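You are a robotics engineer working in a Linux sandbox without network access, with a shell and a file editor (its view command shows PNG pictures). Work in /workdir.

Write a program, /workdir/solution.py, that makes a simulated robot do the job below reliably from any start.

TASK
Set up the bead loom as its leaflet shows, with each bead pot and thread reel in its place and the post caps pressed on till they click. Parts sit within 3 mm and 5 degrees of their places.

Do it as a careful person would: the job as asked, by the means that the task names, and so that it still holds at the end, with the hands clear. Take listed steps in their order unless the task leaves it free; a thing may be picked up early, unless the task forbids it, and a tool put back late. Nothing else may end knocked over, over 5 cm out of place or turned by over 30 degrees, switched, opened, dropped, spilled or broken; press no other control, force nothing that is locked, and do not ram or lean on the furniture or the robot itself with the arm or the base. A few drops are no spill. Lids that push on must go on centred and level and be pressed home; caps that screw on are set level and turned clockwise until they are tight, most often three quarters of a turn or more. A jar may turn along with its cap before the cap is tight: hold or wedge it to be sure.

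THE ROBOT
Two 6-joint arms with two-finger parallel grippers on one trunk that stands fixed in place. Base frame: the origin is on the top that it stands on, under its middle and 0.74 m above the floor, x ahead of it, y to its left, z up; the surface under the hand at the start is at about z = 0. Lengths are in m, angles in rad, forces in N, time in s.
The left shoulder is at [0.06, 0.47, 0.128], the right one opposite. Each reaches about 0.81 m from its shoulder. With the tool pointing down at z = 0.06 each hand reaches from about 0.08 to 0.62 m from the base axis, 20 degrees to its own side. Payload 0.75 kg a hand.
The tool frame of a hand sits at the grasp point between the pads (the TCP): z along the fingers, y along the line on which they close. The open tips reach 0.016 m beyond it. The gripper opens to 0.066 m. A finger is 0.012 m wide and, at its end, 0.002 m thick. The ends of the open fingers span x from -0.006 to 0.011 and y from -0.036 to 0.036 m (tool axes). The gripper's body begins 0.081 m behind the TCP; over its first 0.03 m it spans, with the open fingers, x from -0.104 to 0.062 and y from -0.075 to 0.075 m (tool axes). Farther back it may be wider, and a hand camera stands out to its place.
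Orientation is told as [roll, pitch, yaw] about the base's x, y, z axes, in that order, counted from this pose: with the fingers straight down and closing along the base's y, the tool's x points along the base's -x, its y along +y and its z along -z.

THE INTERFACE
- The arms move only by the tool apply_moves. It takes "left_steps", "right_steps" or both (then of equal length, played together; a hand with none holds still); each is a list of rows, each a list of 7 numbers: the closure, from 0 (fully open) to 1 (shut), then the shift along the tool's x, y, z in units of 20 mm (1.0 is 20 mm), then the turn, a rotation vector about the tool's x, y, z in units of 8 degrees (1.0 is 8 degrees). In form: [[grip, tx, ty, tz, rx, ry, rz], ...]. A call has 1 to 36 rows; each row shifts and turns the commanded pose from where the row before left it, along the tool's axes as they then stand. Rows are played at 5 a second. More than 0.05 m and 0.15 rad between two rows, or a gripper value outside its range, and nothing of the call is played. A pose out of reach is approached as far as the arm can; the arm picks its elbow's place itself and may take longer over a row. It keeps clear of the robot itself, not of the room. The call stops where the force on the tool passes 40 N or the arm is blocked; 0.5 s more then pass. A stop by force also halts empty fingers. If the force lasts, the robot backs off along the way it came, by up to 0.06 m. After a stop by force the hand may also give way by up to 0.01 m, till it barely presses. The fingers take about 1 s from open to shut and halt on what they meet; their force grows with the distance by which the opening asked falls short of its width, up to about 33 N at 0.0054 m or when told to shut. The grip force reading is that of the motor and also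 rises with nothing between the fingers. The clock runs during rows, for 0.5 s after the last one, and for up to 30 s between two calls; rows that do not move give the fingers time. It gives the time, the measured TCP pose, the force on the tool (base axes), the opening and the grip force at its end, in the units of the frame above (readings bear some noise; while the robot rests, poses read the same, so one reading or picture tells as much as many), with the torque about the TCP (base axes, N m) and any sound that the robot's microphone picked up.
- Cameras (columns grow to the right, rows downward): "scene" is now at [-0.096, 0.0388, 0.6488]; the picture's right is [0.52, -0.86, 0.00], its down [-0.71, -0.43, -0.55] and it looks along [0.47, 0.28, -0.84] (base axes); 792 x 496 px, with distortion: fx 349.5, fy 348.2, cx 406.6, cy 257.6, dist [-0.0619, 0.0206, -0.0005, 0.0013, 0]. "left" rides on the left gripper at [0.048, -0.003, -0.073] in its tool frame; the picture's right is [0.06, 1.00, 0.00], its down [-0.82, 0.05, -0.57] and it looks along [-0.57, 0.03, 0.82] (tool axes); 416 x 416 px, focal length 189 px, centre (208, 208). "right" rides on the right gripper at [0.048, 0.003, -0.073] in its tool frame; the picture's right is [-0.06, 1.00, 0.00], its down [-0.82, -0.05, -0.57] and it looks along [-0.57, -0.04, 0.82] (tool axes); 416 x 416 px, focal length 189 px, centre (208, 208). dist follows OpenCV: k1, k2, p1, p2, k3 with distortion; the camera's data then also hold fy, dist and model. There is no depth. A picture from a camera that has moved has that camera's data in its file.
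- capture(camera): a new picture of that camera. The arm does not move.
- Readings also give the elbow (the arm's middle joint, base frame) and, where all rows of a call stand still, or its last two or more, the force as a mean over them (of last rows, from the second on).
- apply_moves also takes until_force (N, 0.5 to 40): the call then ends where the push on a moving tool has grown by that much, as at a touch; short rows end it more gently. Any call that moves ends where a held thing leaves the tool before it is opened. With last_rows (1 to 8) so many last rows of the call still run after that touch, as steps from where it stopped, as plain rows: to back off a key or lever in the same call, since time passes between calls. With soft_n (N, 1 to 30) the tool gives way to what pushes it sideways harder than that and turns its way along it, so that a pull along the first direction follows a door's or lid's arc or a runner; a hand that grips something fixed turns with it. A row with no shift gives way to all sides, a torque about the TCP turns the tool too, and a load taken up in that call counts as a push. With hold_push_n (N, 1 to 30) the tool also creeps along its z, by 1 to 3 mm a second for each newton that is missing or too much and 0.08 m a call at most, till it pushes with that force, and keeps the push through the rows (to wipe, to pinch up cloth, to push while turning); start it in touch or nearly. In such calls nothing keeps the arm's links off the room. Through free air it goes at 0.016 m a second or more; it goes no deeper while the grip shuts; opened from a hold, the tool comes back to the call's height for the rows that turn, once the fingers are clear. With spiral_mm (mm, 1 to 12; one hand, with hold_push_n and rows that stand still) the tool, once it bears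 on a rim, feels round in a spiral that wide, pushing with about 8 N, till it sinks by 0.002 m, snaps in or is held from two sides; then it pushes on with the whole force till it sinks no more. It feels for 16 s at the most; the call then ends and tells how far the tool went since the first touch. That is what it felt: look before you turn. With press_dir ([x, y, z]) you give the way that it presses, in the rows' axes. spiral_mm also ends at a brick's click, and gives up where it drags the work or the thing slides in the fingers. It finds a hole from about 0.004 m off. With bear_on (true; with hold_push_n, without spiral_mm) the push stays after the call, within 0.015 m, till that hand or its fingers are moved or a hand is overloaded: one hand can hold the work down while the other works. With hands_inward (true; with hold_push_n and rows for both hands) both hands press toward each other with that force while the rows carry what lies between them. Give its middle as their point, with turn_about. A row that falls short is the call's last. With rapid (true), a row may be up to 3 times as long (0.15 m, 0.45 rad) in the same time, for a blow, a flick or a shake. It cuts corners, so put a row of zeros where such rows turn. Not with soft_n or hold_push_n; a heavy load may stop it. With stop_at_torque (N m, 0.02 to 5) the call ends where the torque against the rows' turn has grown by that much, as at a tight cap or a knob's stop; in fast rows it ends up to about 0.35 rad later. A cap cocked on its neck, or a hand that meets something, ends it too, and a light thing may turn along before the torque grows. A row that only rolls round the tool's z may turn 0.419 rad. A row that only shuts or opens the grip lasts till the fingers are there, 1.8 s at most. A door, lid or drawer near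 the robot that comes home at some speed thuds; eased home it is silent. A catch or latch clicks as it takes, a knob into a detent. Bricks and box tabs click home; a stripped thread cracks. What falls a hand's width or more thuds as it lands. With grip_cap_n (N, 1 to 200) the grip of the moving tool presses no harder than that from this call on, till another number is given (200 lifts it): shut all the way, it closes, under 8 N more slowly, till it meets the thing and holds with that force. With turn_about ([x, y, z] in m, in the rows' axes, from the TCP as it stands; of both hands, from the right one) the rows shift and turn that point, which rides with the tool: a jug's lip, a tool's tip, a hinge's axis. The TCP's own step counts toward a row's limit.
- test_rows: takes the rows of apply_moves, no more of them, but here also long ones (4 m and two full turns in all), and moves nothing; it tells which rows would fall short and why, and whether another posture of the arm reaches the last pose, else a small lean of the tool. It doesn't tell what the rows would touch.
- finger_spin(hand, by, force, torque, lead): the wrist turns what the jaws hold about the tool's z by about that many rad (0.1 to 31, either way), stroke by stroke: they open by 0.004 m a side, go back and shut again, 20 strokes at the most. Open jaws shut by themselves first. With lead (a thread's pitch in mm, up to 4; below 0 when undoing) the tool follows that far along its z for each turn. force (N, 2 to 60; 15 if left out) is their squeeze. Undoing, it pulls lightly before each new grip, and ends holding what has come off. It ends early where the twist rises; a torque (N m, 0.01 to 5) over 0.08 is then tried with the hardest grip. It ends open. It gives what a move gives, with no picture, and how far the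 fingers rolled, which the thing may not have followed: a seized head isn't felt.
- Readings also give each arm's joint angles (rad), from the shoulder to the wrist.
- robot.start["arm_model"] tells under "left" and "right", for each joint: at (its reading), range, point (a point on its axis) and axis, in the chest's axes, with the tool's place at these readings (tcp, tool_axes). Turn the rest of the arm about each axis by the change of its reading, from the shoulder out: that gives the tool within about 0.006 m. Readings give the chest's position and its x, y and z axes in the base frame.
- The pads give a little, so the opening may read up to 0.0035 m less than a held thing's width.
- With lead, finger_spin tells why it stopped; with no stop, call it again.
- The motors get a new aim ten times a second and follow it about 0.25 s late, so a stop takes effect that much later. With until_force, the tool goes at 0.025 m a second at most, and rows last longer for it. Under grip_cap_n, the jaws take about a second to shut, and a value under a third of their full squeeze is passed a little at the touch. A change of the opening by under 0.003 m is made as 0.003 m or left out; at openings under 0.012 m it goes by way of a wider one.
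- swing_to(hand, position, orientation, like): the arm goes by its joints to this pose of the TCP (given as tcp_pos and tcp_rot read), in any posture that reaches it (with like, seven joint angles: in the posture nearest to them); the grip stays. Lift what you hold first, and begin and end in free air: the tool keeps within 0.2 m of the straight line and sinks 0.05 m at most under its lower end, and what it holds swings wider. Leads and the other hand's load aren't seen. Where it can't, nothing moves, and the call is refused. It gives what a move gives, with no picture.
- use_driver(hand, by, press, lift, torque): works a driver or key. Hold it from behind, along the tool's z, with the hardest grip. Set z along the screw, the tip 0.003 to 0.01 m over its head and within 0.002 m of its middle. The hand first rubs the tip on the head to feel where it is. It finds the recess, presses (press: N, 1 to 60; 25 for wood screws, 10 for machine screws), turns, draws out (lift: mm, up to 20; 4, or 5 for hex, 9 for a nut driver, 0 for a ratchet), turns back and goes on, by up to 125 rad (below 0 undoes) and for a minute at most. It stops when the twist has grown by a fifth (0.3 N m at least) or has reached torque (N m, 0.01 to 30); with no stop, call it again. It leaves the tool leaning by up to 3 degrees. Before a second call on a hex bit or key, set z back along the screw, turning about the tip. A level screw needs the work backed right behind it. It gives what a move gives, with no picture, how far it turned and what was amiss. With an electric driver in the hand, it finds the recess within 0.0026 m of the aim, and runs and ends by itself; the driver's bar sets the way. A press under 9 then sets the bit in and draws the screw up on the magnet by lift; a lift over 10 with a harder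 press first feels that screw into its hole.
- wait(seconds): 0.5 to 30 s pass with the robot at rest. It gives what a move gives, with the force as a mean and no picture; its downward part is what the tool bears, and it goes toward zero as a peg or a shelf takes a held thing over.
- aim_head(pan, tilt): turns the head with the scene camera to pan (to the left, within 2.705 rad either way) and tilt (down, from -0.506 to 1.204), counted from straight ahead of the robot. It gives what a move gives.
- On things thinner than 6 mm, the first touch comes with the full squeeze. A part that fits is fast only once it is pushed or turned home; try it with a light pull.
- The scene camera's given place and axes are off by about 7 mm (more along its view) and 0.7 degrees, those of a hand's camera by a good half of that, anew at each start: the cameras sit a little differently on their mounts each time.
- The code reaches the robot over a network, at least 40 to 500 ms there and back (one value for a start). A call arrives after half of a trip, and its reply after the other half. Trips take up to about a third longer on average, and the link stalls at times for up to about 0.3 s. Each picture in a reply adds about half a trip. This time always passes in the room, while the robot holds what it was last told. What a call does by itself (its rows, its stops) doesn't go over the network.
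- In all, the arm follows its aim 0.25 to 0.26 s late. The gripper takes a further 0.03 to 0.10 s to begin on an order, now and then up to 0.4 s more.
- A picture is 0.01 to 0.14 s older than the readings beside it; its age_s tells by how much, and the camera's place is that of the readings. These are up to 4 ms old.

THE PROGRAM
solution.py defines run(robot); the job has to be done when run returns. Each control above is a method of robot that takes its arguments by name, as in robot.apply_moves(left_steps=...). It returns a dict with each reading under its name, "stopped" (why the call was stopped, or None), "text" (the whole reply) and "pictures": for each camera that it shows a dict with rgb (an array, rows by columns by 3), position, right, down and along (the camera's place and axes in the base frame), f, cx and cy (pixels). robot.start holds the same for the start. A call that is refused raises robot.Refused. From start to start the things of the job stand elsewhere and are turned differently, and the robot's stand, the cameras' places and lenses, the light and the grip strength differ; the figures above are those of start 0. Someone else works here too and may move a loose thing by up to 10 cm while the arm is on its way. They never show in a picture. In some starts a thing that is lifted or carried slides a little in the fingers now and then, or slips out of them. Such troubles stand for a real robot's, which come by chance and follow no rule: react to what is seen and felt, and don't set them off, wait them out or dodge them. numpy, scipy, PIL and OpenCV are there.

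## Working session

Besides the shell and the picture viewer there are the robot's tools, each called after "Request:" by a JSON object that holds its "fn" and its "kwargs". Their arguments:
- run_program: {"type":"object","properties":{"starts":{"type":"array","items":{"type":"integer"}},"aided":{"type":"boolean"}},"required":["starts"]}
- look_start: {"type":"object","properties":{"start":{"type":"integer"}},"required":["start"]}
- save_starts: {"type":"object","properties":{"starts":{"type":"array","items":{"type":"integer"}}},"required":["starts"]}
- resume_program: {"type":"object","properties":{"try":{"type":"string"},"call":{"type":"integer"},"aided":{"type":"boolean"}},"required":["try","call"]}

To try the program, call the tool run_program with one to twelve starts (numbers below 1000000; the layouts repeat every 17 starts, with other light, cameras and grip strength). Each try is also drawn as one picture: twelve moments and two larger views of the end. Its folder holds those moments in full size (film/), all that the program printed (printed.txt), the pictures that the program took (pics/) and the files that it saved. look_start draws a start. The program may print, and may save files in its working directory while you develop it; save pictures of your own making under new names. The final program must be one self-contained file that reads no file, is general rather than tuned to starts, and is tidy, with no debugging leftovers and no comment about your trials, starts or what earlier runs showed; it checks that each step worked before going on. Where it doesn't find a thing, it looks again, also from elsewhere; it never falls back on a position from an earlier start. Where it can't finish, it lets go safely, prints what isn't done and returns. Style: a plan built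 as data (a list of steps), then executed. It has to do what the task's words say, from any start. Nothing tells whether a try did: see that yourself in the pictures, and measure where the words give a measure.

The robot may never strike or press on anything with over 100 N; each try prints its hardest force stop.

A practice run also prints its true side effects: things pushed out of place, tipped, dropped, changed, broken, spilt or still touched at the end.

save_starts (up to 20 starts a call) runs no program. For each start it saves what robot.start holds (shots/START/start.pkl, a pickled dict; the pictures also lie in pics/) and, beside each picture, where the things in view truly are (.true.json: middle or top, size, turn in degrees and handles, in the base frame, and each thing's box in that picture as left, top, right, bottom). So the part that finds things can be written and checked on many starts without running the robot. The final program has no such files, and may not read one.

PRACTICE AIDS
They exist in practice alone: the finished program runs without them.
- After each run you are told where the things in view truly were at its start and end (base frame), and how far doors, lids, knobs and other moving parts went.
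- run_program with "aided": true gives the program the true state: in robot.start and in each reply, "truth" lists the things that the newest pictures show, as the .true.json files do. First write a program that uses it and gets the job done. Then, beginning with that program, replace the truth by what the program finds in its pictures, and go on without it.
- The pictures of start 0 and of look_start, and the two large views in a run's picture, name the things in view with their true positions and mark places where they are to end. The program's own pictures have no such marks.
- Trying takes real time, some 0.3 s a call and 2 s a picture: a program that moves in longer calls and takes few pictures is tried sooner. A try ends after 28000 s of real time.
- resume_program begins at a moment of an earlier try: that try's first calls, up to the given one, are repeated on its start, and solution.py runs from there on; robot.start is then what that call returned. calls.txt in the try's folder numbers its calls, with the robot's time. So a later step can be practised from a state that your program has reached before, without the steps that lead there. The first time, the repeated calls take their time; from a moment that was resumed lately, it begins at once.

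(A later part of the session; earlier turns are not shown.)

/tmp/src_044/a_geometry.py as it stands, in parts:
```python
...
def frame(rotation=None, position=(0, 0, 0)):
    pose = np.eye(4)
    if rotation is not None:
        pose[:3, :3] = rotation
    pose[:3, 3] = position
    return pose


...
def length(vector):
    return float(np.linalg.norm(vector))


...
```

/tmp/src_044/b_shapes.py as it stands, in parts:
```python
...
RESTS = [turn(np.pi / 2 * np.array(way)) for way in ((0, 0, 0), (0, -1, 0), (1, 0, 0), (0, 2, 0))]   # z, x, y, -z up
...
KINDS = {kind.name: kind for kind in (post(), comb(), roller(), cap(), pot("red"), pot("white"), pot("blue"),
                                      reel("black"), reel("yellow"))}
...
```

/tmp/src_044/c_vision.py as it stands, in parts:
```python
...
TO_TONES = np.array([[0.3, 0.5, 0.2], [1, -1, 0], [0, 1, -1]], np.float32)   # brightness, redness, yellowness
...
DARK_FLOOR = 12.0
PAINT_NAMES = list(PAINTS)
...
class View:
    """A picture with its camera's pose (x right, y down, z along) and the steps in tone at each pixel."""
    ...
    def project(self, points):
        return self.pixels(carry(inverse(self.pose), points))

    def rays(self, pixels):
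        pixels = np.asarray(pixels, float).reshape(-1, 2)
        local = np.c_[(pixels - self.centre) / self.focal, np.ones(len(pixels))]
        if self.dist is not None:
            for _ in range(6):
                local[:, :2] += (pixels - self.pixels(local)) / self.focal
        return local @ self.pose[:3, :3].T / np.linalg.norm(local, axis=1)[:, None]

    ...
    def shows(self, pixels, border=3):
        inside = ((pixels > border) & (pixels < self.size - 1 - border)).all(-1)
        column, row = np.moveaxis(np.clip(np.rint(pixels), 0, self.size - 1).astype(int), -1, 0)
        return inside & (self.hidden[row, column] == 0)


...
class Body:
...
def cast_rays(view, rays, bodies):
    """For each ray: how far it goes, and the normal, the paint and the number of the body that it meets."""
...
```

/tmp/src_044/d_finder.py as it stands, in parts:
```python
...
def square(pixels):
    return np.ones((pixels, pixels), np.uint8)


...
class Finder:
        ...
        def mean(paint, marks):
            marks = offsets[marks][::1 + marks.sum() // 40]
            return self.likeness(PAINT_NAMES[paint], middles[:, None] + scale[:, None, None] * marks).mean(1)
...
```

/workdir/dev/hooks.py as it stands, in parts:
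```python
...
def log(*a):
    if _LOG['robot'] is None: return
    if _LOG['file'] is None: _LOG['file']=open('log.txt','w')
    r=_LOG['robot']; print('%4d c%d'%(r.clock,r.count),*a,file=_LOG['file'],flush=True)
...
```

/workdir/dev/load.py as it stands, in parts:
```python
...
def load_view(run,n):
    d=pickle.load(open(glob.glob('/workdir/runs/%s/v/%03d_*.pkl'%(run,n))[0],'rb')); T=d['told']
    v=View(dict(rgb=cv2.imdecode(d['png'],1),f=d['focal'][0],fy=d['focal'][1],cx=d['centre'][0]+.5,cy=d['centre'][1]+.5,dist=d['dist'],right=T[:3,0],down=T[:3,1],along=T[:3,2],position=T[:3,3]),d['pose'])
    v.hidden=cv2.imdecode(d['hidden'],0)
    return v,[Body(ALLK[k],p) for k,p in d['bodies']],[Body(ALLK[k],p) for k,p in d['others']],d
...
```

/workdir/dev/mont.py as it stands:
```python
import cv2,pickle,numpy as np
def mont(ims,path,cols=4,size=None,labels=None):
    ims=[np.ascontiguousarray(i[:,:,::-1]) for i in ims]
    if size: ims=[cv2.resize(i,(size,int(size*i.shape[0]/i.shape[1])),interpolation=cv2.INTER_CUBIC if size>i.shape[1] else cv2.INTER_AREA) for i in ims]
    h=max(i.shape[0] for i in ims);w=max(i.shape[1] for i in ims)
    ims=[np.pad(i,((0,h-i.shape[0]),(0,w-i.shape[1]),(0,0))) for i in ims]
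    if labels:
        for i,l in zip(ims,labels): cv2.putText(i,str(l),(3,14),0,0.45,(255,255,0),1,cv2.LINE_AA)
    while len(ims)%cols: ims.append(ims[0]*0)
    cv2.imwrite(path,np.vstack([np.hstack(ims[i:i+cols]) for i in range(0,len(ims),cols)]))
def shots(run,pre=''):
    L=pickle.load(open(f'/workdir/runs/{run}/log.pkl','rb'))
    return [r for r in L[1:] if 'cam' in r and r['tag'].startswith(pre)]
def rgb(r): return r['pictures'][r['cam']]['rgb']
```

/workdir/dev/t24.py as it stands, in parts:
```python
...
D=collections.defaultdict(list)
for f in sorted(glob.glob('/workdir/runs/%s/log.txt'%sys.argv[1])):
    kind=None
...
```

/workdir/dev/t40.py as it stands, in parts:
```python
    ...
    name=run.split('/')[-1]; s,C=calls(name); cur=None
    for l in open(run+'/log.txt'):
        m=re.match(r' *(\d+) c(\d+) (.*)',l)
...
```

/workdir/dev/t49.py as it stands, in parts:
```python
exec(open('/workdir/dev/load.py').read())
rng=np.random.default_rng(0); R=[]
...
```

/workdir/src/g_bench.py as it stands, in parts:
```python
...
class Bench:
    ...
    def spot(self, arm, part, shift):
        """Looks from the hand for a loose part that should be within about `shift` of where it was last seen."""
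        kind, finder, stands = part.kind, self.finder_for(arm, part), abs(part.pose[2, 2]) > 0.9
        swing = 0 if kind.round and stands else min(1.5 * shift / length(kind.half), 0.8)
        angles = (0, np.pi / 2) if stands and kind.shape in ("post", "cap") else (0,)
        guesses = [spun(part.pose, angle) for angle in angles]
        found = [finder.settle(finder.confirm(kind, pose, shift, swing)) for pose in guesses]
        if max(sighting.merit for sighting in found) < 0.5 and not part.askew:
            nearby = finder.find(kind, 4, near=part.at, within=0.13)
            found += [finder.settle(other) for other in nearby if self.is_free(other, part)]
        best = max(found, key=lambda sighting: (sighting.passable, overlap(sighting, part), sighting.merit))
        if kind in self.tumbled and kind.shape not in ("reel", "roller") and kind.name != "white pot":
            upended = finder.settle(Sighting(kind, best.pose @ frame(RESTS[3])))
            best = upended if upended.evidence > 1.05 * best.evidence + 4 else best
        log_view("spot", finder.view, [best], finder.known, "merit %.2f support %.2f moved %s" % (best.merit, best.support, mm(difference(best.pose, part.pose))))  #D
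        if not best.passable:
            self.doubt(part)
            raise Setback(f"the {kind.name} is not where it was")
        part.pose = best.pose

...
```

```bash
cd /workdir && cat > /tmp/w3.py <<'E'
exec(open('/workdir/dev/load.py').read())
W=KINDS['white pot']
def measure(v,pose,blur=0.6,k=5):
    L=np.log(cv2.GaussianBlur(v.rgb.astype(np.float32),(0,0),blur)+DARK_FLOOR)@TO_TONES[0]
    gaps=cv2.morphologyEx(np.float32(L),cv2.MORPH_BLACKHAT,square(k))
    c=np.int32(v.project(pose[:3,3])); px=np.moveaxis(np.mgrid[-50:51,-50:51],0,-1)[...,::-1].reshape(-1,2)+c
    px=np.clip(px,0,415); ok=v.shows(px,0)
    P=[np.where(ok,cast_rays(v,v.rays(px),[Body(W,p)])[2],0).reshape(101,101) for p in (pose,pose@frame(RESTS[3]))]
    g=gaps[px[:,1],px[:,0]].reshape(101,101); w,l=PAINT_NAMES.index('white'),PAINT_NAMES.index('lid'); out=[]
    for a,b in((w,l),(l,w),(w,w)):
        m=cv2.erode(np.uint8((P[0]==a)&(P[1]==b)),square(3))>0
        out+=[m.sum(),g[m].mean()*1000 if m.any() else 0]
    return out,length(pose[:3,3]-v.pose[:3,3]),np.median(v.rgb[px[:,1],px[:,0]].mean(1)[(P[0]==w).ravel()])
R=[]
for run,n,pose in pickle.load(open('/tmp/white.pkl','rb')):
    v=load_view(run,n)[0]; R.append((run,n,pose[2,2],*measure(v,pose)))
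up=[r for r in R if r[2]>0.9]
up.sort(key=lambda r:r[3][1])
fmt=lambda r:'%s %d z%.1f A %d %.0f B %d %.0f C %d %.0f dist %.2f lum %.0f'%(r[0],r[1],r[2],*r[3],r[4],r[5])
for r in up[:14]+up[len(up)//2:len(up)//2+2]+up[-2:]: print(fmt(r))
print('lying')
for r in R:
    if r[2]<0.9: print(fmt(r))
print('168')
for n,d,pose in pickle.load(open('/tmp/white168.pkl','rb')):
    if n in(106,109,130,133,193,805,808): continue
    true=pose[:3,2]@([0,0,1] if n<140 else [0,0,-1] if n>820 else [.58,-.81,0])
    print(fmt(('right' if true>0 else 'WRONG',n,pose[2,2],*measure(View(d),pose))))
E
OMP_NUM_THREADS=1 python3 /tmp/w3.py
```

```text
043_start161 9 z1.0 A 575 1 B 0 0 C 0 0 dist 0.22 lum 255
029_start104 15 z1.0 A 448 1 B 42 4 C 136 37 dist 0.21 lum 254
043_start161 10 z1.0 A 1586 3 B 0 0 C 0 0 dist 0.14 lum 255
034_start127 9 z1.0 A 570 4 B 0 0 C 0 0 dist 0.22 lum 255
030_start114 12 z1.0 A 352 6 B 59 33 C 182 39 dist 0.23 lum 253
030_start110 11 z1.0 A 631 7 B 0 0 C 0 0 dist 0.21 lum 255
034_start127 10 z1.0 A 1520 8 B 0 0 C 0 0 dist 0.14 lum 254
030_start114 9 z1.0 A 587 10 B 0 0 C 0 0 dist 0.22 lum 229
043_start163 9 z1.0 A 485 13 B 50 16 C 134 31 dist 0.21 lum 247
027_start81 17 z1.0 A 352 14 B 54 25 C 194 41 dist 0.23 lum 137
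030_start114 10 z1.0 A 603 15 B 0 0 C 0 0 dist 0.22 lum 251
038_start140 9 z1.0 A 598 16 B 0 0 C 0 0 dist 0.22 lum 254
033_start118 10 z1.0 A 1391 16 B 0 0 C 0 0 dist 0.14 lum 255
036_start135 9 z1.0 A 539 18 B 0 0 C 0 0 dist 0.23 lum 254
043_start156 9 z1.0 A 438 46 B 35 21 C 117 44 dist 0.22 lum 211
033_start123 10 z1.0 A 1518 46 B 0 0 C 0 0 dist 0.14 lum 168
033_start119 9 z1.0 A 603 102 B 0 0 C 0 0 dist 0.21 lum 180
029_start102 16 z1.0 A 651 106 B 0 0 C 0 0 dist 0.20 lum 186
lying
034_start127 17 z-0.0 A 165 11 B 138 4 C 400 32 dist 0.21 lum 221
034_start127 18 z0.0 A 310 6 B 499 28 C 744 51 dist 0.14 lum 208
034_start127 19 z0.0 A 134 3 B 163 14 C 404 36 dist 0.21 lum 223
034_start127 20 z0.0 A 317 5 B 501 37 C 765 52 dist 0.14 lum 198
034_start127 22 z-0.0 A 211 3 B 62 17 C 223 11 dist 0.25 lum 234
034_start127 23 z-0.0 A 149 29 B 169 4 C 413 25 dist 0.20 lum 241
034_start127 24 z0.0 A 150 3 B 177 20 C 413 31 dist 0.20 lum 223
034_start127 25 z-0.0 A 138 29 B 171 4 C 382 30 dist 0.21 lum 218
034_start127 26 z-0.0 A 142 3 B 165 20 C 399 28 dist 0.21 lum 223
034_start127 27 z0.0 A 131 27 B 153 5 C 382 25 dist 0.21 lum 238
034_start127 28 z0.0 A 131 32 B 170 5 C 387 29 dist 0.21 lum 216
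034_start127 29 z0.0 A 308 33 B 488 5 C 740 49 dist 0.14 lum 206
034_start127 31 z-0.0 A 213 19 B 66 2 C 224 20 dist 0.25 lum 215
034_start127 32 z-0.0 A 472 29 B 237 4 C 667 36 dist 0.15 lum 230
168
right 90 z1.0 A 303 36 B 0 0 C 7 25 dist 0.27 lum 231
right 93 z1.0 A 347 55 B 0 0 C 20 6 dist 0.24 lum 216
right 96 z1.0 A 190 40 B 0 0 C 22 13 dist 0.29 lum 216
right 103 z1.0 A 241 41 B 0 0 C 0 0 dist 0.28 lum 218
WRONG 155 z-0.0 A 225 1 B 68 28 C 205 22 dist 0.25 lum 184
WRONG 158 z-0.0 A 809 3 B 183 28 C 401 29 dist 0.15 lum 187
WRONG 169 z-0.0 A 117 7 B 119 15 C 346 18 dist 0.23 lum 251
right 172 z0.0 A 339 30 B 427 4 C 808 34 dist 0.14 lum 245
right 195 z-0.0 A 33 9 B 98 26 C 130 17 dist 0.28 lum 220
WRONG 198 z-0.0 A 115 19 B 114 4 C 334 11 dist 0.23 lum 253
WRONG 201 z-0.0 A 404 30 B 332 5 C 803 39 dist 0.14 lum 225
right 211 z0.0 A 112 5 B 110 27 C 335 21 dist 0.23 lum 242
right 214 z0.0 A 313 5 B 416 27 C 774 35 dist 0.15 lum 237
right 229 z0.0 A 111 2 B 111 22 C 330 14 dist 0.23 lum 252
WRONG 232 z-0.0 A 432 33 B 303 6 C 738 43 dist 0.15 lum 226
WRONG 438 z-0.0 A 122 27 B 115 7 C 337 17 dist 0.23 lum 248
right 441 z0.0 A 326 6 B 408 32 C 789 38 dist 0.14 lum 231
WRONG 828 z1.0 A 558 2 B 14 2 C 52 33 dist 0.21 lum 254
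WRONG 831 z1.0 A 1291 2 B 142 53 C 262 50 dist 0.13 lum 253
```

```bash
cd /workdir && sed -n 176,345p src/f_room.py; sed -n 41,196p src/h_moves.py
```

```text
GRIPS = {
    "pot": [("y", 36, 0, 4), ("y", 36, 0, 7)],
    "reel": [("y", 29, 0, 2)],
    "comb": [("x", 21.5, across, 7) for across in (0, -36, 36)],
    "post": [(*side, across, 5) for across in (0, -7, 7) for side in (("y", 21.5), ("x", 25.6))],
    "roller": [("x", 20, 0, -1.6), ("x", 20, 0, 3), ("x", 6.8, -46, 1), ("x", 6.8, 46, 1)],
    "cap": [("y", 29.5, 0, 2.5), ("x", 33.5, 0, 2.5)],
    "peg": [("y", 11, 0, 3.5), ("x", 11, 0, 3.5)],
}
CLOSING = {"y": np.eye(3), "x": about_z(np.pi / 2)}
AXES = np.vstack([np.eye(3), -np.eye(3)])
LEANS = np.radians([0, 12, -12, 24, -24, 36, -36, 48, -48])
TURNING_LEANS = np.radians([0, 24, -24, 42, -42, 48, -48])
ROLLS = (0.0, 0.22, -0.22, 0.44, -0.44, 0.66, -0.66)


@dataclass
class Grip:
    kind: Kind
    axes: np.ndarray    # in the part's frame: across the grip, along its closing line, and upward
    width: float
    place: np.ndarray   # where the fingers bear, in these axes
    lean: float         # about the closing line
    cost: float
    floor = 0.0         # the height that the hand has to stay above

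    @staticmethod
    def all_for(kind, pose):
        """The grips on a part that lies as at the pose."""
        up, table = AXES[(AXES @ pose[2, :3]).argmax()], GRIPS[kind.shape]
        if not kind.turns_from(up):
            return [Grip(kind, CLOSING[axis], width * MM, np.array([across, 0, height]) * MM, lean,
                         cost=1.5 * ((across, height) != table[0][2:]))
                    for axis, width, across, height in table for lean in LEANS]
        lines = [line for line in AXES
                 if not line @ up and np.abs(line) @ kind.size < WIDEST_PART and not (kind.round and line[2])]
        return [Grip(kind, np.c_[np.cross(line, up), line, up], 2 * np.abs(line) @ kind.half,
                     np.array([np.sign(lean), 0, 1]) * 0.0025, lean, cost=0)
                for line in lines for lean in TURNING_LEANS]

    def slanted(self):
        """The same grip aslant of a cap's sides, for where no hand can get square to them."""
        angles = (-0.4, 0.4) if self.kind.shape == "cap" and self.axes[2, 2] > 0.5 else ()
        return [replace(self, axes=self.axes @ about_z(angle), width=(self.width + 0.003) / np.cos(angle), cost=6)
                for angle in angles]

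    @property
    def is_square(self):
        return np.isclose(np.abs(self.axes).sum(), 3)

    @property
    def rise(self):
        return np.abs(self.axes[:, 2]) @ self.kind.half

    @property
    def depth(self):
        """How far the part reaches in between the fingers."""
        return self.rise - self.place[2] + (FINGERTIP - GRIP_POINT)[2]

    @property
    def rolls(self):
        """The hand may take a part rolled towards one finger if the part is tall enough to swing into line."""
        return ROLLS if self.rise > 0.025 else ROLLS[:1]

    def span(self, roll=0.0):
        """The opening that the part takes up."""
        return self.width * np.cos(roll) + self.depth * np.sin(abs(roll))

    def tool(self, roll=0.0):
        """The tool's pose in the part's frame."""
        rotation, pivot = about_y(self.lean) @ TOOL_DOWN, self.rise - self.depth / 2
        straight = frame(rotation, self.place - pivot * UP - rotation @ GRIP_POINT)
        return frame(self.axes) @ frame(turn([roll, 0, 0]), pivot * UP) @ straight

    def suits(self, rest):
        """Whether it can put the part on the table rolled by `rest` from upright, which must not be a step back."""
        kind = self.kind
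        tools = (pose @ self.tool() for pose in like_poses(kind, kind.standing(0, 0, 0, rest)))
        return kind.turns_from(rest[2]) <= kind.turns_from(self.axes[:, 2]) and any(
            tool[2, 2] < -0.55 and headroom(tool, self.width + 0.012) > self.floor for tool in tools)


@dataclass
class Load(Grip):
    """The grip on a part that is in the hand, with the part's pose in the tool frame as it was last seen."""
    pose: np.ndarray
    askew: bool = False     # it has to be stood on the table before it goes to its place
    jolted: bool = False    # it may have turned in the fingers
    floor = -0.02           # it has to be put down even if it has slid up between the fingers

    def tool(self, roll=0.0):
        return inverse(self.pose)

    def body(self, tool):
        return Body(self.kind, tool @ self.pose)


class Poke(Grip):
    """The shut fingers with their lowest point on the middle of the part's top."""

    def __init__(self, kind, lean):
        super().__init__(kind, np.eye(3), 0.0, kind.half * UP, lean, 0.0)

    def tool(self, roll=0.0):
        rotation = about_y(self.lean) @ TOOL_DOWN
        return frame(rotation, self.place - rotation @ (FINGERTIP - [0.0045 * np.sign(self.lean), 0, 0]))


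@dataclass
class Hold:
    """One way to have a part in the hand at some pose."""
    cost: float
    arm: Arm = None
    grip: Grip = None
    part: np.ndarray = None         # the part's pose, turned into the one of its like poses that the grip refers to
    roll: float = 0.0

    @property
    def tool(self):
        return self.part @ self.grip.tool(self.roll)


def cost_of(option):
    return option.cost


def cheapest(options):
    return min(options, key=cost_of)


def like_poses(kind, pose):
    """The poses in which the part fills the same space the same way up."""
    if kind.shape == "roller":
        level = upright(*pose[:3, 3], np.arctan2(-pose[0, 1], pose[1, 1]))
        return [level @ frame(about_z(yaw) @ about_y(roll)) for yaw in (0, np.pi) for roll in np.linspace(-0.6, 0.6, 9)]
    return turns_of(pose, np.pi / 10 if kind.round else kind.period)


def turns_of(pose, step):
    return [pose @ frame(about_z(yaw)) for yaw in np.arange(0, 2 * np.pi - 0.01, step)]


def lift_of(body):
    """The way up from where a part is to where it is carried."""
    return max(CARRY_HEIGHT - body.at[2] + body.rise, 0.04) * UP


def backed(tool, height=CARRY_HEIGHT + 0.016):
    """The tool's pose drawn back along the fingers till it is at the height."""
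    return shifted(tool, tool[:3, 2] * max(height - tool[2, 3], 0) / tool[2, 2])


def best_hold(arm, grip, poses, obstacles, rolls=ROLLS[:1], failed=()):
    """The cheapest way for the arm to have the grip on a part at one of the poses; it shuns failed tool poses."""
    holds = []
    for roll in rolls:
        local = grip.tool(roll)
        for pose in poses:
            tool = pose @ local
            margin = arm.margin(tool) if tool[2, 2] < -0.4 else 0
            if margin > 0:
                raised = shifted(tool, lift_of(Body(grip.kind, pose)))
                margin = min(margin, arm.margin(raised), arm.margin(backed(tool)))
                cost = (1.2 * max(1 - margin / 0.25, 0) ** 2 + np.abs(arm.chain.angles(tool)) @ [0, 0, 0, 0.6, 0, 0.08]
                        + 2 * np.arccos(min(-tool[2, 2], 1)) ** 2 + (2 + 10 * abs(roll)) * (roll != 0) + grip.cost)
                if margin > 0:
                    holds.append(Hold(cost, arm, grip, pose, roll))
    best = Hold(np.inf)
    for hold in sorted(holds, key=cost_of):
        if hold.cost < best.cost:
def steadied(put):
    """Adds to the cost of fitting a reel with a stretched arm, which shakes enough to wedge it on its pin."""
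    if put.arm and put.grip.kind.shape == "reel":
        put.cost += 10 * max(1.4 - put.arm.chain.angles(put.tool)[2], 0)
    return put


class Planner:
    """Chooses the hand and the grip, and what has to be done first where no grip will do."""

    def __init__(self, bench):
        self.bench, self.failed = bench, []

    def hold(self, arm, grip, poses, obstacles, rolls=ROLLS[:1]):
        return best_hold(arm, grip, poses, obstacles, rolls, [hold.tool for hold in self.failed if hold.arm is arm])

    def holds(self, kind, pose, obstacles, picking=False):
        """The best hold for each arm and grip; the grips that only serve for picking up come last."""
        poses, grips = like_poses(kind, pose), Grip.all_for(kind, pose)
        grips += [other for grip in grips for other in grip.slanted() if picking]
        return (self.hold(arm, grip, poses, obstacles, grip.rolls if picking else ROLLS[:1])
                for grip in grips for arm in self.bench.arms)

    def can_pick(self, part, *without, ahead=()):
        obstacles = self.bench.obstacles(part, *without, ahead=ahead)
        return any(hold.cost < TOUCH_COST for hold in self.holds(part.kind, part.pose, obstacles, True))

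    def can_put(self, step, *without):
        obstacles = self.bench.obstacles(*without, ahead=self.bench.plan[:self.bench.plan.index(step)])
        return any(hold.cost < TOUCH_COST for hold in self.holds(step.kind, self.bench.goal(step), obstacles))

    def free_spots(self, part):
        """Spots on the table where the part could stand, the roomiest first."""
        obstacles = self.bench.obstacles(part)
        spots = np.mgrid[0.14:0.46:0.025, -0.2:0.5:0.025].reshape(2, -1).T
        room = np.array([obstacles.gaps(np.array([[x, y, 0.005], [x, y, 0.03]])).min() for x, y in spots])
        return [spots[number] for number in np.argsort(-room) if room[number] > part.kind.half[:2].min() + 0.016]

    def onward(self, pose, kind, puts, obstacles):
        """The cost of taking a part on from a pose on the table: to one of the puts, or a quarter turn upright."""
        poses, turns = like_poses(kind, pose), kind.turns_from(pose[2, :3])
        if not turns:
            return min((put.cost + self.hold(put.arm, put.grip, poses, obstacles).cost for put in puts), default=np.inf)
        better = [rest for rest in kind.rests if kind.turns_from(rest[2]) < turns]
        grips = [grip for grip in Grip.all_for(kind, pose) if any(map(grip.suits, better))]
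        return min(self.hold(arm, grip, [pose], obstacles).cost for grip in grips for arm in self.bench.arms)

    def relay(self, best, part, picks, puts, worst=np.inf):
        """A move cheaper than `best`, if any, that stands the part where another grip or the other hand takes it on."""
        bench, kind = self.bench, part.kind
        picks, puts = (sorted((hold for hold in holds if hold.arm), key=cost_of) for holds in (picks, puts))
        now, later, spots = bench.obstacles(part), bench.obstacles(part, ahead=bench.plan), self.free_spots(part)
        for rest in sorted(kind.rests, key=lambda rest: kind.turns_from(rest[2])):
            turns, suited = kind.turns_from(rest[2]), [pick for pick in picks if pick.grip.suits(rest)]
            yaws = np.arange(12 if abs(rest[2, 2]) < 0.5 else 1 if kind.round else 6) * np.pi / 6
            choices = list(itertools.product(spots, yaws)) if suited else []
            righted = turns < kind.turns_from(part.pose[2, :3])
            for count, ((x, y), yaw) in enumerate(choices):
                pose, toll = kind.standing(x, y, yaw, rest), RELAY_COST + TURN_COST * turns
                least = toll + suited[0].cost + (puts[0].cost if puts else worst)
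                if best.cost < least + 1 + 4 * (1 + turns) * count / len(choices):
                    break
                onward = toll + min(self.onward(pose, kind, puts[:5], later), TURN_COST - 2 if righted else worst)
                if onward + suited[0].cost < best.cost and bench.is_free(Body(kind, pose), part, 0.016):
                    for pick in itertools.takewhile(lambda pick: onward + pick.cost < best.cost, suited):
                        put = self.hold(pick.arm, pick.grip, like_poses(kind, pose), now)
                        best = cheapest([best, Move(part, pick, put, pose, onward)])
        return best

    def bring(self, part, step, direct=True):
        """The move that brings a loose part to the step's place, or to where it is easier to take from."""
        obstacles = self.bench.obstacles(part)
        picks = list(self.holds(part.kind, part.pose, obstacles, True))
        puts = list(map(steadied, self.holds(part.kind, self.bench.goal(step), obstacles)))
        direct = direct and not part.askew
        best = cheapest(Move(part, pick, put if direct else Hold(np.inf)) for pick, put in zip(picks, puts))
        return best, picks, puts

    def step_for(self, kind):
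        return next(step for step in self.bench.plan if step.kind is kind and step not in self.bench.done)

    def set_aside(self, part):
        move, picks, puts = self.bring(part, self.step_for(part.kind), direct=False)
        return self.relay(move, part, picks, puts)

    def first_move(self, step, parts):
        """What an empty hand should do for the step: mostly, to bring one of the parts."""
        bench, goal = self.bench, self.bench.goal(step)
        on_top = [part for part in bench.loose
                  if part.guessed and part.at[2] > goal[2, 3] + 0.01 and length(part.at - goal[:3, 3]) < 0.12]
        if on_top:
            return self.set_aside(max(on_top, key=lambda part: part.at[2]))
        parts = [part for part in parts if part.askew] or parts
        options = sorted((self.bring(part, step) for part in parts), key=lambda option: option[0].cost)
        best = options[0][0]
        for move, picks, puts in options:
            best = self.relay(best, move.part, picks, puts)
        others = [part for part in bench.loose if part is not best.part]
        near_goal, near_part = ([part for part in others if length(part.at - spot) < 0.18]
                                for spot in (goal[:3, 3], best.part.at))
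        if not self.can_put(step, best.part):
            in_the_way = [part for part in near_goal if self.can_put(step, best.part, part)]
            drag = not in_the_way and self.drag(step)
            if drag:
                return drag
        elif best.pick.cost > TOUCH_COST:
            in_the_way = [part for part in near_part if self.can_pick(best.part, part)]
        else:
            in_the_way = [part for part in near_goal if part.askew and overlap(part, bench.assembly()[0])
                          or not self.can_pick(part, *others, best.part, ahead=[step])]
        moves = (self.set_aside(part) for part in in_the_way)
        return next((move for move in moves if max(move.pick.cost, move.put.cost) < TOUCH_COST), best)

    def way_out(self, part, hold):
        """The sideways shift, mostly none, that takes a held part from under whatever overhangs it."""
        obstacles, points, straight = self.bench.obstacles(part), part.filling(1), np.zeros(3)

        def is_clear(shift):
            rises = (points + shift + height * UP for height in np.arange(0.005, 0.09, 0.01))
            return hold.arm.margin(shifted(hold.tool, shift)) > 0 and min(map(min, map(obstacles.gaps, rises))) > 0.002

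        def cost(shift):
            return obstacles.crowding(shifted(hold.tool, shift + 0.005 * UP), hold.grip.width) + 100 * length(shift)
        shifts = (reach * about_z(angle)[:, 0] for reach in (0.012, 0.024) for angle in np.arange(12) * np.pi / 6)
        if part.guessed or is_clear(straight):
            return straight
        return min(filter(is_clear, shifts), key=cost, default=straight)

    def next_move(self, step, arm):
        """Where the part in the hand should be put down."""
        bench, load, obstacles = self.bench, self.bench.load, self.bench.obstacles()
        direct = load.kind is step.kind and step not in bench.done and not load.askew
        goal = bench.goal(step if direct else self.step_for(load.kind))
        put = steadied(self.hold(arm, load, like_poses(load.kind, goal), obstacles)) if direct else Hold(np.inf)
        move = Move(load.body(arm.pose), Hold(0, arm, load), put)
        puts, worst = list(map(steadied, self.holds(load.kind, goal, obstacles))), 4 * TOUCH_COST
        move = self.relay(move, move.part, [move.pick], puts, worst)
        if move.put.cost < TOUCH_COST:
            return move
        onward = RELAY_COST + TURN_COST + min(cheapest(puts).cost, worst)
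        return cheapest([move, Move(move.part, move.pick, self.tipped(arm, obstacles), None, onward)])

    def tipped(self, arm, obstacles):
        """For a load that has turned too far to stand level: the hold that sets it on an edge, as level as may be."""
        bench, load = self.bench, self.bench.load
        rests = sorted((about_y(lean) @ TOOL_DOWN @ load.pose[:3, :3] for lean in LEANS),
                       key=lambda rest: -rest[2] @ load.axes[:, 2])
        for rest, (x, y) in itertools.product(rests, self.free_spots(load.body(arm.pose))[:60]):
            poses = [load.kind.standing(x, y, yaw, rest) for yaw in np.arange(12) * np.pi / 6]
            put = self.hold(arm, load, poses, obstacles)
            if put.cost < TOUCH_COST and bench.is_free(Body(load.kind, put.part), gap=0.016):
                return put
        return Hold(np.inf)

    def poke(self, step):
        """The hold that presses most nearly straight on a placed part."""
```

```bash
cd /workdir && cat > /tmp/w4.py <<'E'
exec(open('/workdir/dev/load.py').read())
W=KINDS['white pot']; D=[]
for run in sorted(glob.glob('/workdir/runs/0[234]*_start*')):
    if not os.path.exists(run+'/log.txt') or int(os.path.basename(run)[:3])<27: continue
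    run=os.path.basename(run); on=False
    for l in open('/workdir/runs/%s/log.txt'%run):
        p=l.split()
        if '==' in l: on='white pot' in l
        if on and len(p)>2 and (p[2].endswith('_loom') or p[2].endswith('_held')):
            v,B,O,d=load_view(run,int(p[2][:3]))
            if B[0].kind is W: D.append((run,int(p[2][:3]),B[0].pose))
print(len(D),sum(d[2][2,2]<0.9 for d in D)); pickle.dump(D,open('/tmp/whiteheld.pkl','wb'))
src=open('/tmp/w3.py').read(); exec(src[src.index('def measure'):src.index('R=[]')].replace('-50:51,-50:51','-80:81,-80:81').replace('101','161'))
R=[(run,n,pose[2,2],*measure(load_view(run,n)[0],pose)) for run,n,pose in D]
fmt=lambda r:'%s %d z%.1f A %d %.0f B %d %.0f C %d %.0f dist %.2f lum %.0f'%(r[0],r[1],r[2],*r[3],r[4],r[5])
R.sort(key=lambda r:r[3][1])
for r in R[:12]+R[len(R)//2:len(R)//2+2]: print(fmt(r))
R.sort(key=lambda r:-r[3][3]); print()
for r in R[:6]: print(fmt(r))
E
OMP_NUM_THREADS=1 python3 /tmp/w4.py
```

```text
131 2
034_start127 21 z-0.0 A 531 5 B 1271 44 C 1190 40 dist 0.10 lum 144
030_start108 11 z1.0 A 2327 33 B 396 13 C 668 57 dist 0.10 lum 132
043_start159 12 z1.0 A 1754 33 B 322 14 C 592 39 dist 0.11 lum 166
030_start108 12 z1.0 A 2333 33 B 391 17 C 667 54 dist 0.10 lum 143
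027_start80 17 z1.0 A 1284 33 B 626 5 C 1564 44 dist 0.10 lum 159
027_start80 18 z1.0 A 1317 34 B 624 5 C 1540 44 dist 0.09 lum 126
043_start159 11 z1.0 A 1790 34 B 317 6 C 601 38 dist 0.10 lum 184
036_start132 16 z1.0 A 1113 35 B 505 5 C 1270 40 dist 0.10 lum 174
036_start132 17 z1.0 A 1119 35 B 506 6 C 1276 43 dist 0.10 lum 137
029_start106 17 z1.0 A 2819 36 B 39 20 C 0 0 dist 0.10 lum 129
029_start106 18 z1.0 A 2726 37 B 46 1 C 0 0 dist 0.10 lum 123
027_start79 17 z1.0 A 2265 39 B 417 7 C 752 32 dist 0.09 lum 172
036_start134 12 z1.0 A 3068 59 B 0 0 C 0 0 dist 0.10 lum 174
038_start141 13 z1.0 A 2329 59 B 370 8 C 607 54 dist 0.10 lum 170

034_start127 21 z-0.0 A 531 5 B 1271 44 C 1190 40 dist 0.10 lum 144
034_start126 52 z1.0 A 2930 69 B 20 34 C 0 0 dist 0.10 lum 144
038_start141 14 z1.0 A 2522 55 B 389 33 C 615 49 dist 0.09 lum 160
033_start119 12 z1.0 A 2173 89 B 196 27 C 278 67 dist 0.10 lum 178
029_start102 19 z1.0 A 2418 95 B 255 24 C 354 78 dist 0.10 lum 131
033_start119 11 z1.0 A 2186 88 B 203 23 C 274 66 dist 0.10 lum 196
```

```bash
cd /workdir; ls src; wc -l src/* solution.py
```

```text
a_geometry.py
b_shapes.py
c_vision.py
d_finder.py
e_arm.py
f_room.py
g_bench.py
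h_moves.py
i_job.py
   141 src/a_geometry.py
   128 src/b_shapes.py
   306 src/c_vision.py
   217 src/d_finder.py
   300 src/e_arm.py
   351 src/f_room.py
   296 src/g_bench.py
   277 src/h_moves.py
   569 src/i_job.py
  2551 solution.py
  5136 total
```

```bash
cd /workdir; cat /tmp/w3.py; cat /tmp/w4.py; cat dev/ed.py; cat dev/x_tip.py; cat dev/x_drop2.py
```

```text
exec(open('/workdir/dev/load.py').read())
W=KINDS['white pot']
def measure(v,pose,blur=0.6,k=5):
    L=np.log(cv2.GaussianBlur(v.rgb.astype(np.float32),(0,0),blur)+DARK_FLOOR)@TO_TONES[0]
    gaps=cv2.morphologyEx(np.float32(L),cv2.MORPH_BLACKHAT,square(k))
    c=np.int32(v.project(pose[:3,3])); px=np.moveaxis(np.mgrid[-50:51,-50:51],0,-1)[...,::-1].reshape(-1,2)+c
    px=np.clip(px,0,415); ok=v.shows(px,0)
    P=[np.where(ok,cast_rays(v,v.rays(px),[Body(W,p)])[2],0).reshape(101,101) for p in (pose,pose@frame(RESTS[3]))]
    g=gaps[px[:,1],px[:,0]].reshape(101,101); w,l=PAINT_NAMES.index('white'),PAINT_NAMES.index('lid'); out=[]
    for a,b in((w,l),(l,w),(w,w)):
        m=cv2.erode(np.uint8((P[0]==a)&(P[1]==b)),square(3))>0
        out+=[m.sum(),g[m].mean()*1000 if m.any() else 0]
    return out,length(pose[:3,3]-v.pose[:3,3]),np.median(v.rgb[px[:,1],px[:,0]].mean(1)[(P[0]==w).ravel()])
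R=[]
for run,n,pose in pickle.load(open('/tmp/white.pkl','rb')):
    v=load_view(run,n)[0]; R.append((run,n,pose[2,2],*measure(v,pose)))
up=[r for r in R if r[2]>0.9]
up.sort(key=lambda r:r[3][1])
fmt=lambda r:'%s %d z%.1f A %d %.0f B %d %.0f C %d %.0f dist %.2f lum %.0f'%(r[0],r[1],r[2],*r[3],r[4],r[5])
for r in up[:14]+up[len(up)//2:len(up)//2+2]+up[-2:]: print(fmt(r))
print('lying')
for r in R:
    if r[2]<0.9: print(fmt(r))
print('168')
for n,d,pose in pickle.load(open('/tmp/white168.pkl','rb')):
    if n in(106,109,130,133,193,805,808): continue
    true=pose[:3,2]@([0,0,1] if n<140 else [0,0,-1] if n>820 else [.58,-.81,0])
    print(fmt(('right' if true>0 else 'WRONG',n,pose[2,2],*measure(View(d),pose))))
exec(open('/workdir/dev/load.py').read())
W=KINDS['white pot']; D=[]
for run in sorted(glob.glob('/workdir/runs/0[234]*_start*')):
    if not os.path.exists(run+'/log.txt') or int(os.path.basename(run)[:3])<27: continue
    run=os.path.basename(run); on=False
    for l in open('/workdir/runs/%s/log.txt'%run):
        p=l.split()
        if '==' in l: on='white pot' in l
        if on and len(p)>2 and (p[2].endswith('_loom') or p[2].endswith('_held')):
            v,B,O,d=load_view(run,int(p[2][:3]))
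            if B[0].kind is W: D.append((run,int(p[2][:3]),B[0].pose))
print(len(D),sum(d[2][2,2]<0.9 for d in D)); pickle.dump(D,open('/tmp/whiteheld.pkl','wb'))
src=open('/tmp/w3.py').read(); exec(src[src.index('def measure'):src.index('R=[]')].replace('-50:51,-50:51','-80:81,-80:81').replace('101','161'))
R=[(run,n,pose[2,2],*measure(load_view(run,n)[0],pose)) for run,n,pose in D]
fmt=lambda r:'%s %d z%.1f A %d %.0f B %d %.0f C %d %.0f dist %.2f lum %.0f'%(r[0],r[1],r[2],*r[3],r[4],r[5])
R.sort(key=lambda r:r[3][1])
for r in R[:12]+R[len(R)//2:len(R)//2+2]: print(fmt(r))
R.sort(key=lambda r:-r[3][3]); print()
for r in R[:6]: print(fmt(r))
def sub(path,old,new,count=1):
    path='/workdir/src/'+path if '/' not in path else path
    s=open(path).read(); assert old in s,(path,old); open(path,'w').write(s.replace(old,new,count))
def between(path,start,end,new):
    path='/workdir/src/'+path if '/' not in path else path
    s=open(path).read(); i=s.index(start); j=s.index(end,i) if end else len(s); open(path,'w').write(s[:i]+new+s[j:])
A,B,C,D,E,F,G,H,I='a_geometry.py b_shapes.py c_vision.py d_finder.py e_arm.py f_room.py g_bench.py h_moves.py i_job.py'.split()
_TIP={'done':set(),'frozen':None}
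_plain_fit=Bench.fit_load
def _fit(self,view,tool):
    if self.load is not _TIP['frozen']: _plain_fit(self,view,tool)
Bench.fit_load=_fit
_plain_first=Planner.first_move
def _first(self,step,parts):
    global LEANS
    if step.kind.shape not in _TIP['done']:
        keep=LEANS; LEANS=np.radians([36,-36])
        try:
            best=cheapest(self.bring(part,step)[0] for part in parts)
            if best.cost>25:
                opts=[(p,h) for p in parts for h in self.holds(p.kind,p.pose,self.bench.obstacles(p),True)]
                p,h=min(opts,key=lambda o:o[1].cost); best=Move(p,h,h)
        finally: LEANS=keep
        if best.pick.cost<25: return best
    return _plain_first(self,step,parts)
Planner.first_move=_first
_plain_pick=Job.pick
def _pick(self,part,hold):
    _plain_pick(self,part,hold); load=self.bench.load
    if load and load.kind.shape not in _TIP['done'] and abs(hold.grip.lean)>0.5:
        _TIP['done'].add(load.kind.shape); _TIP['frozen']=load
        now=np.arctan2(load.pose[0,2],-load.pose[2,2]); want=np.sign(now)*np.radians(62); pivot=frame(None,GRIP_POINT)
        load.pose=pivot@frame(about_y(now-want))@inverse(pivot)@load.pose; load.askew=True
        log('TWISTED',load.kind.name,np.degrees(now).round(),np.degrees(want))
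Job.pick=_pick
def run(robot):
    robot=Logged(robot); job=Job(robot,PLAN); watch(job)
    job.plan=[PLAN[k] for k in (0,3,7,13)]
    print([str(s) for s in job.execute()]); log_end()
_plain_travel=Job.travel
_DROP={'n':0,'at':None,'last':None}
def _travel(self,arm,goal):
    start=int(os.getcwd().split('start')[-1]); b=self.bench
    if _DROP['at'] is None:
        _DROP['rng']=np.random.default_rng(start); _DROP['at']=set(_DROP['rng'].choice(17,NDROPS,replace=False).tolist()) if start in DROP_STARTS else set()
        log('DROPS AT',_DROP['at'])
    if b.load and len(b.done) in _DROP['at'] and self.active is arm:
        _DROP['at'].remove(len(b.done)); arm.anchor()
        path=clear_path(arm,goal,b.obstacles(),b.load); k=int(len(path)*_DROP['rng'].uniform(0.05,0.75))
        arm.follow(*((q,0.045) for q in path[:k]),may_stop=True)
        arm.set_opening(arm.width+0.005); arm.follow(*((q,0.045) for q in path[k:k+2]),may_stop=True); arm.grip(arm.width+0.006); arm.grip(0)
        log('DROPPED',b.load.kind.name,'at',mm(arm.pose[:3,3])); self.check_load(arm)
    return _plain_travel(self,arm,goal)
Job.travel=_travel
NDROPS,DROP_STARTS=2,range(61,200)
```

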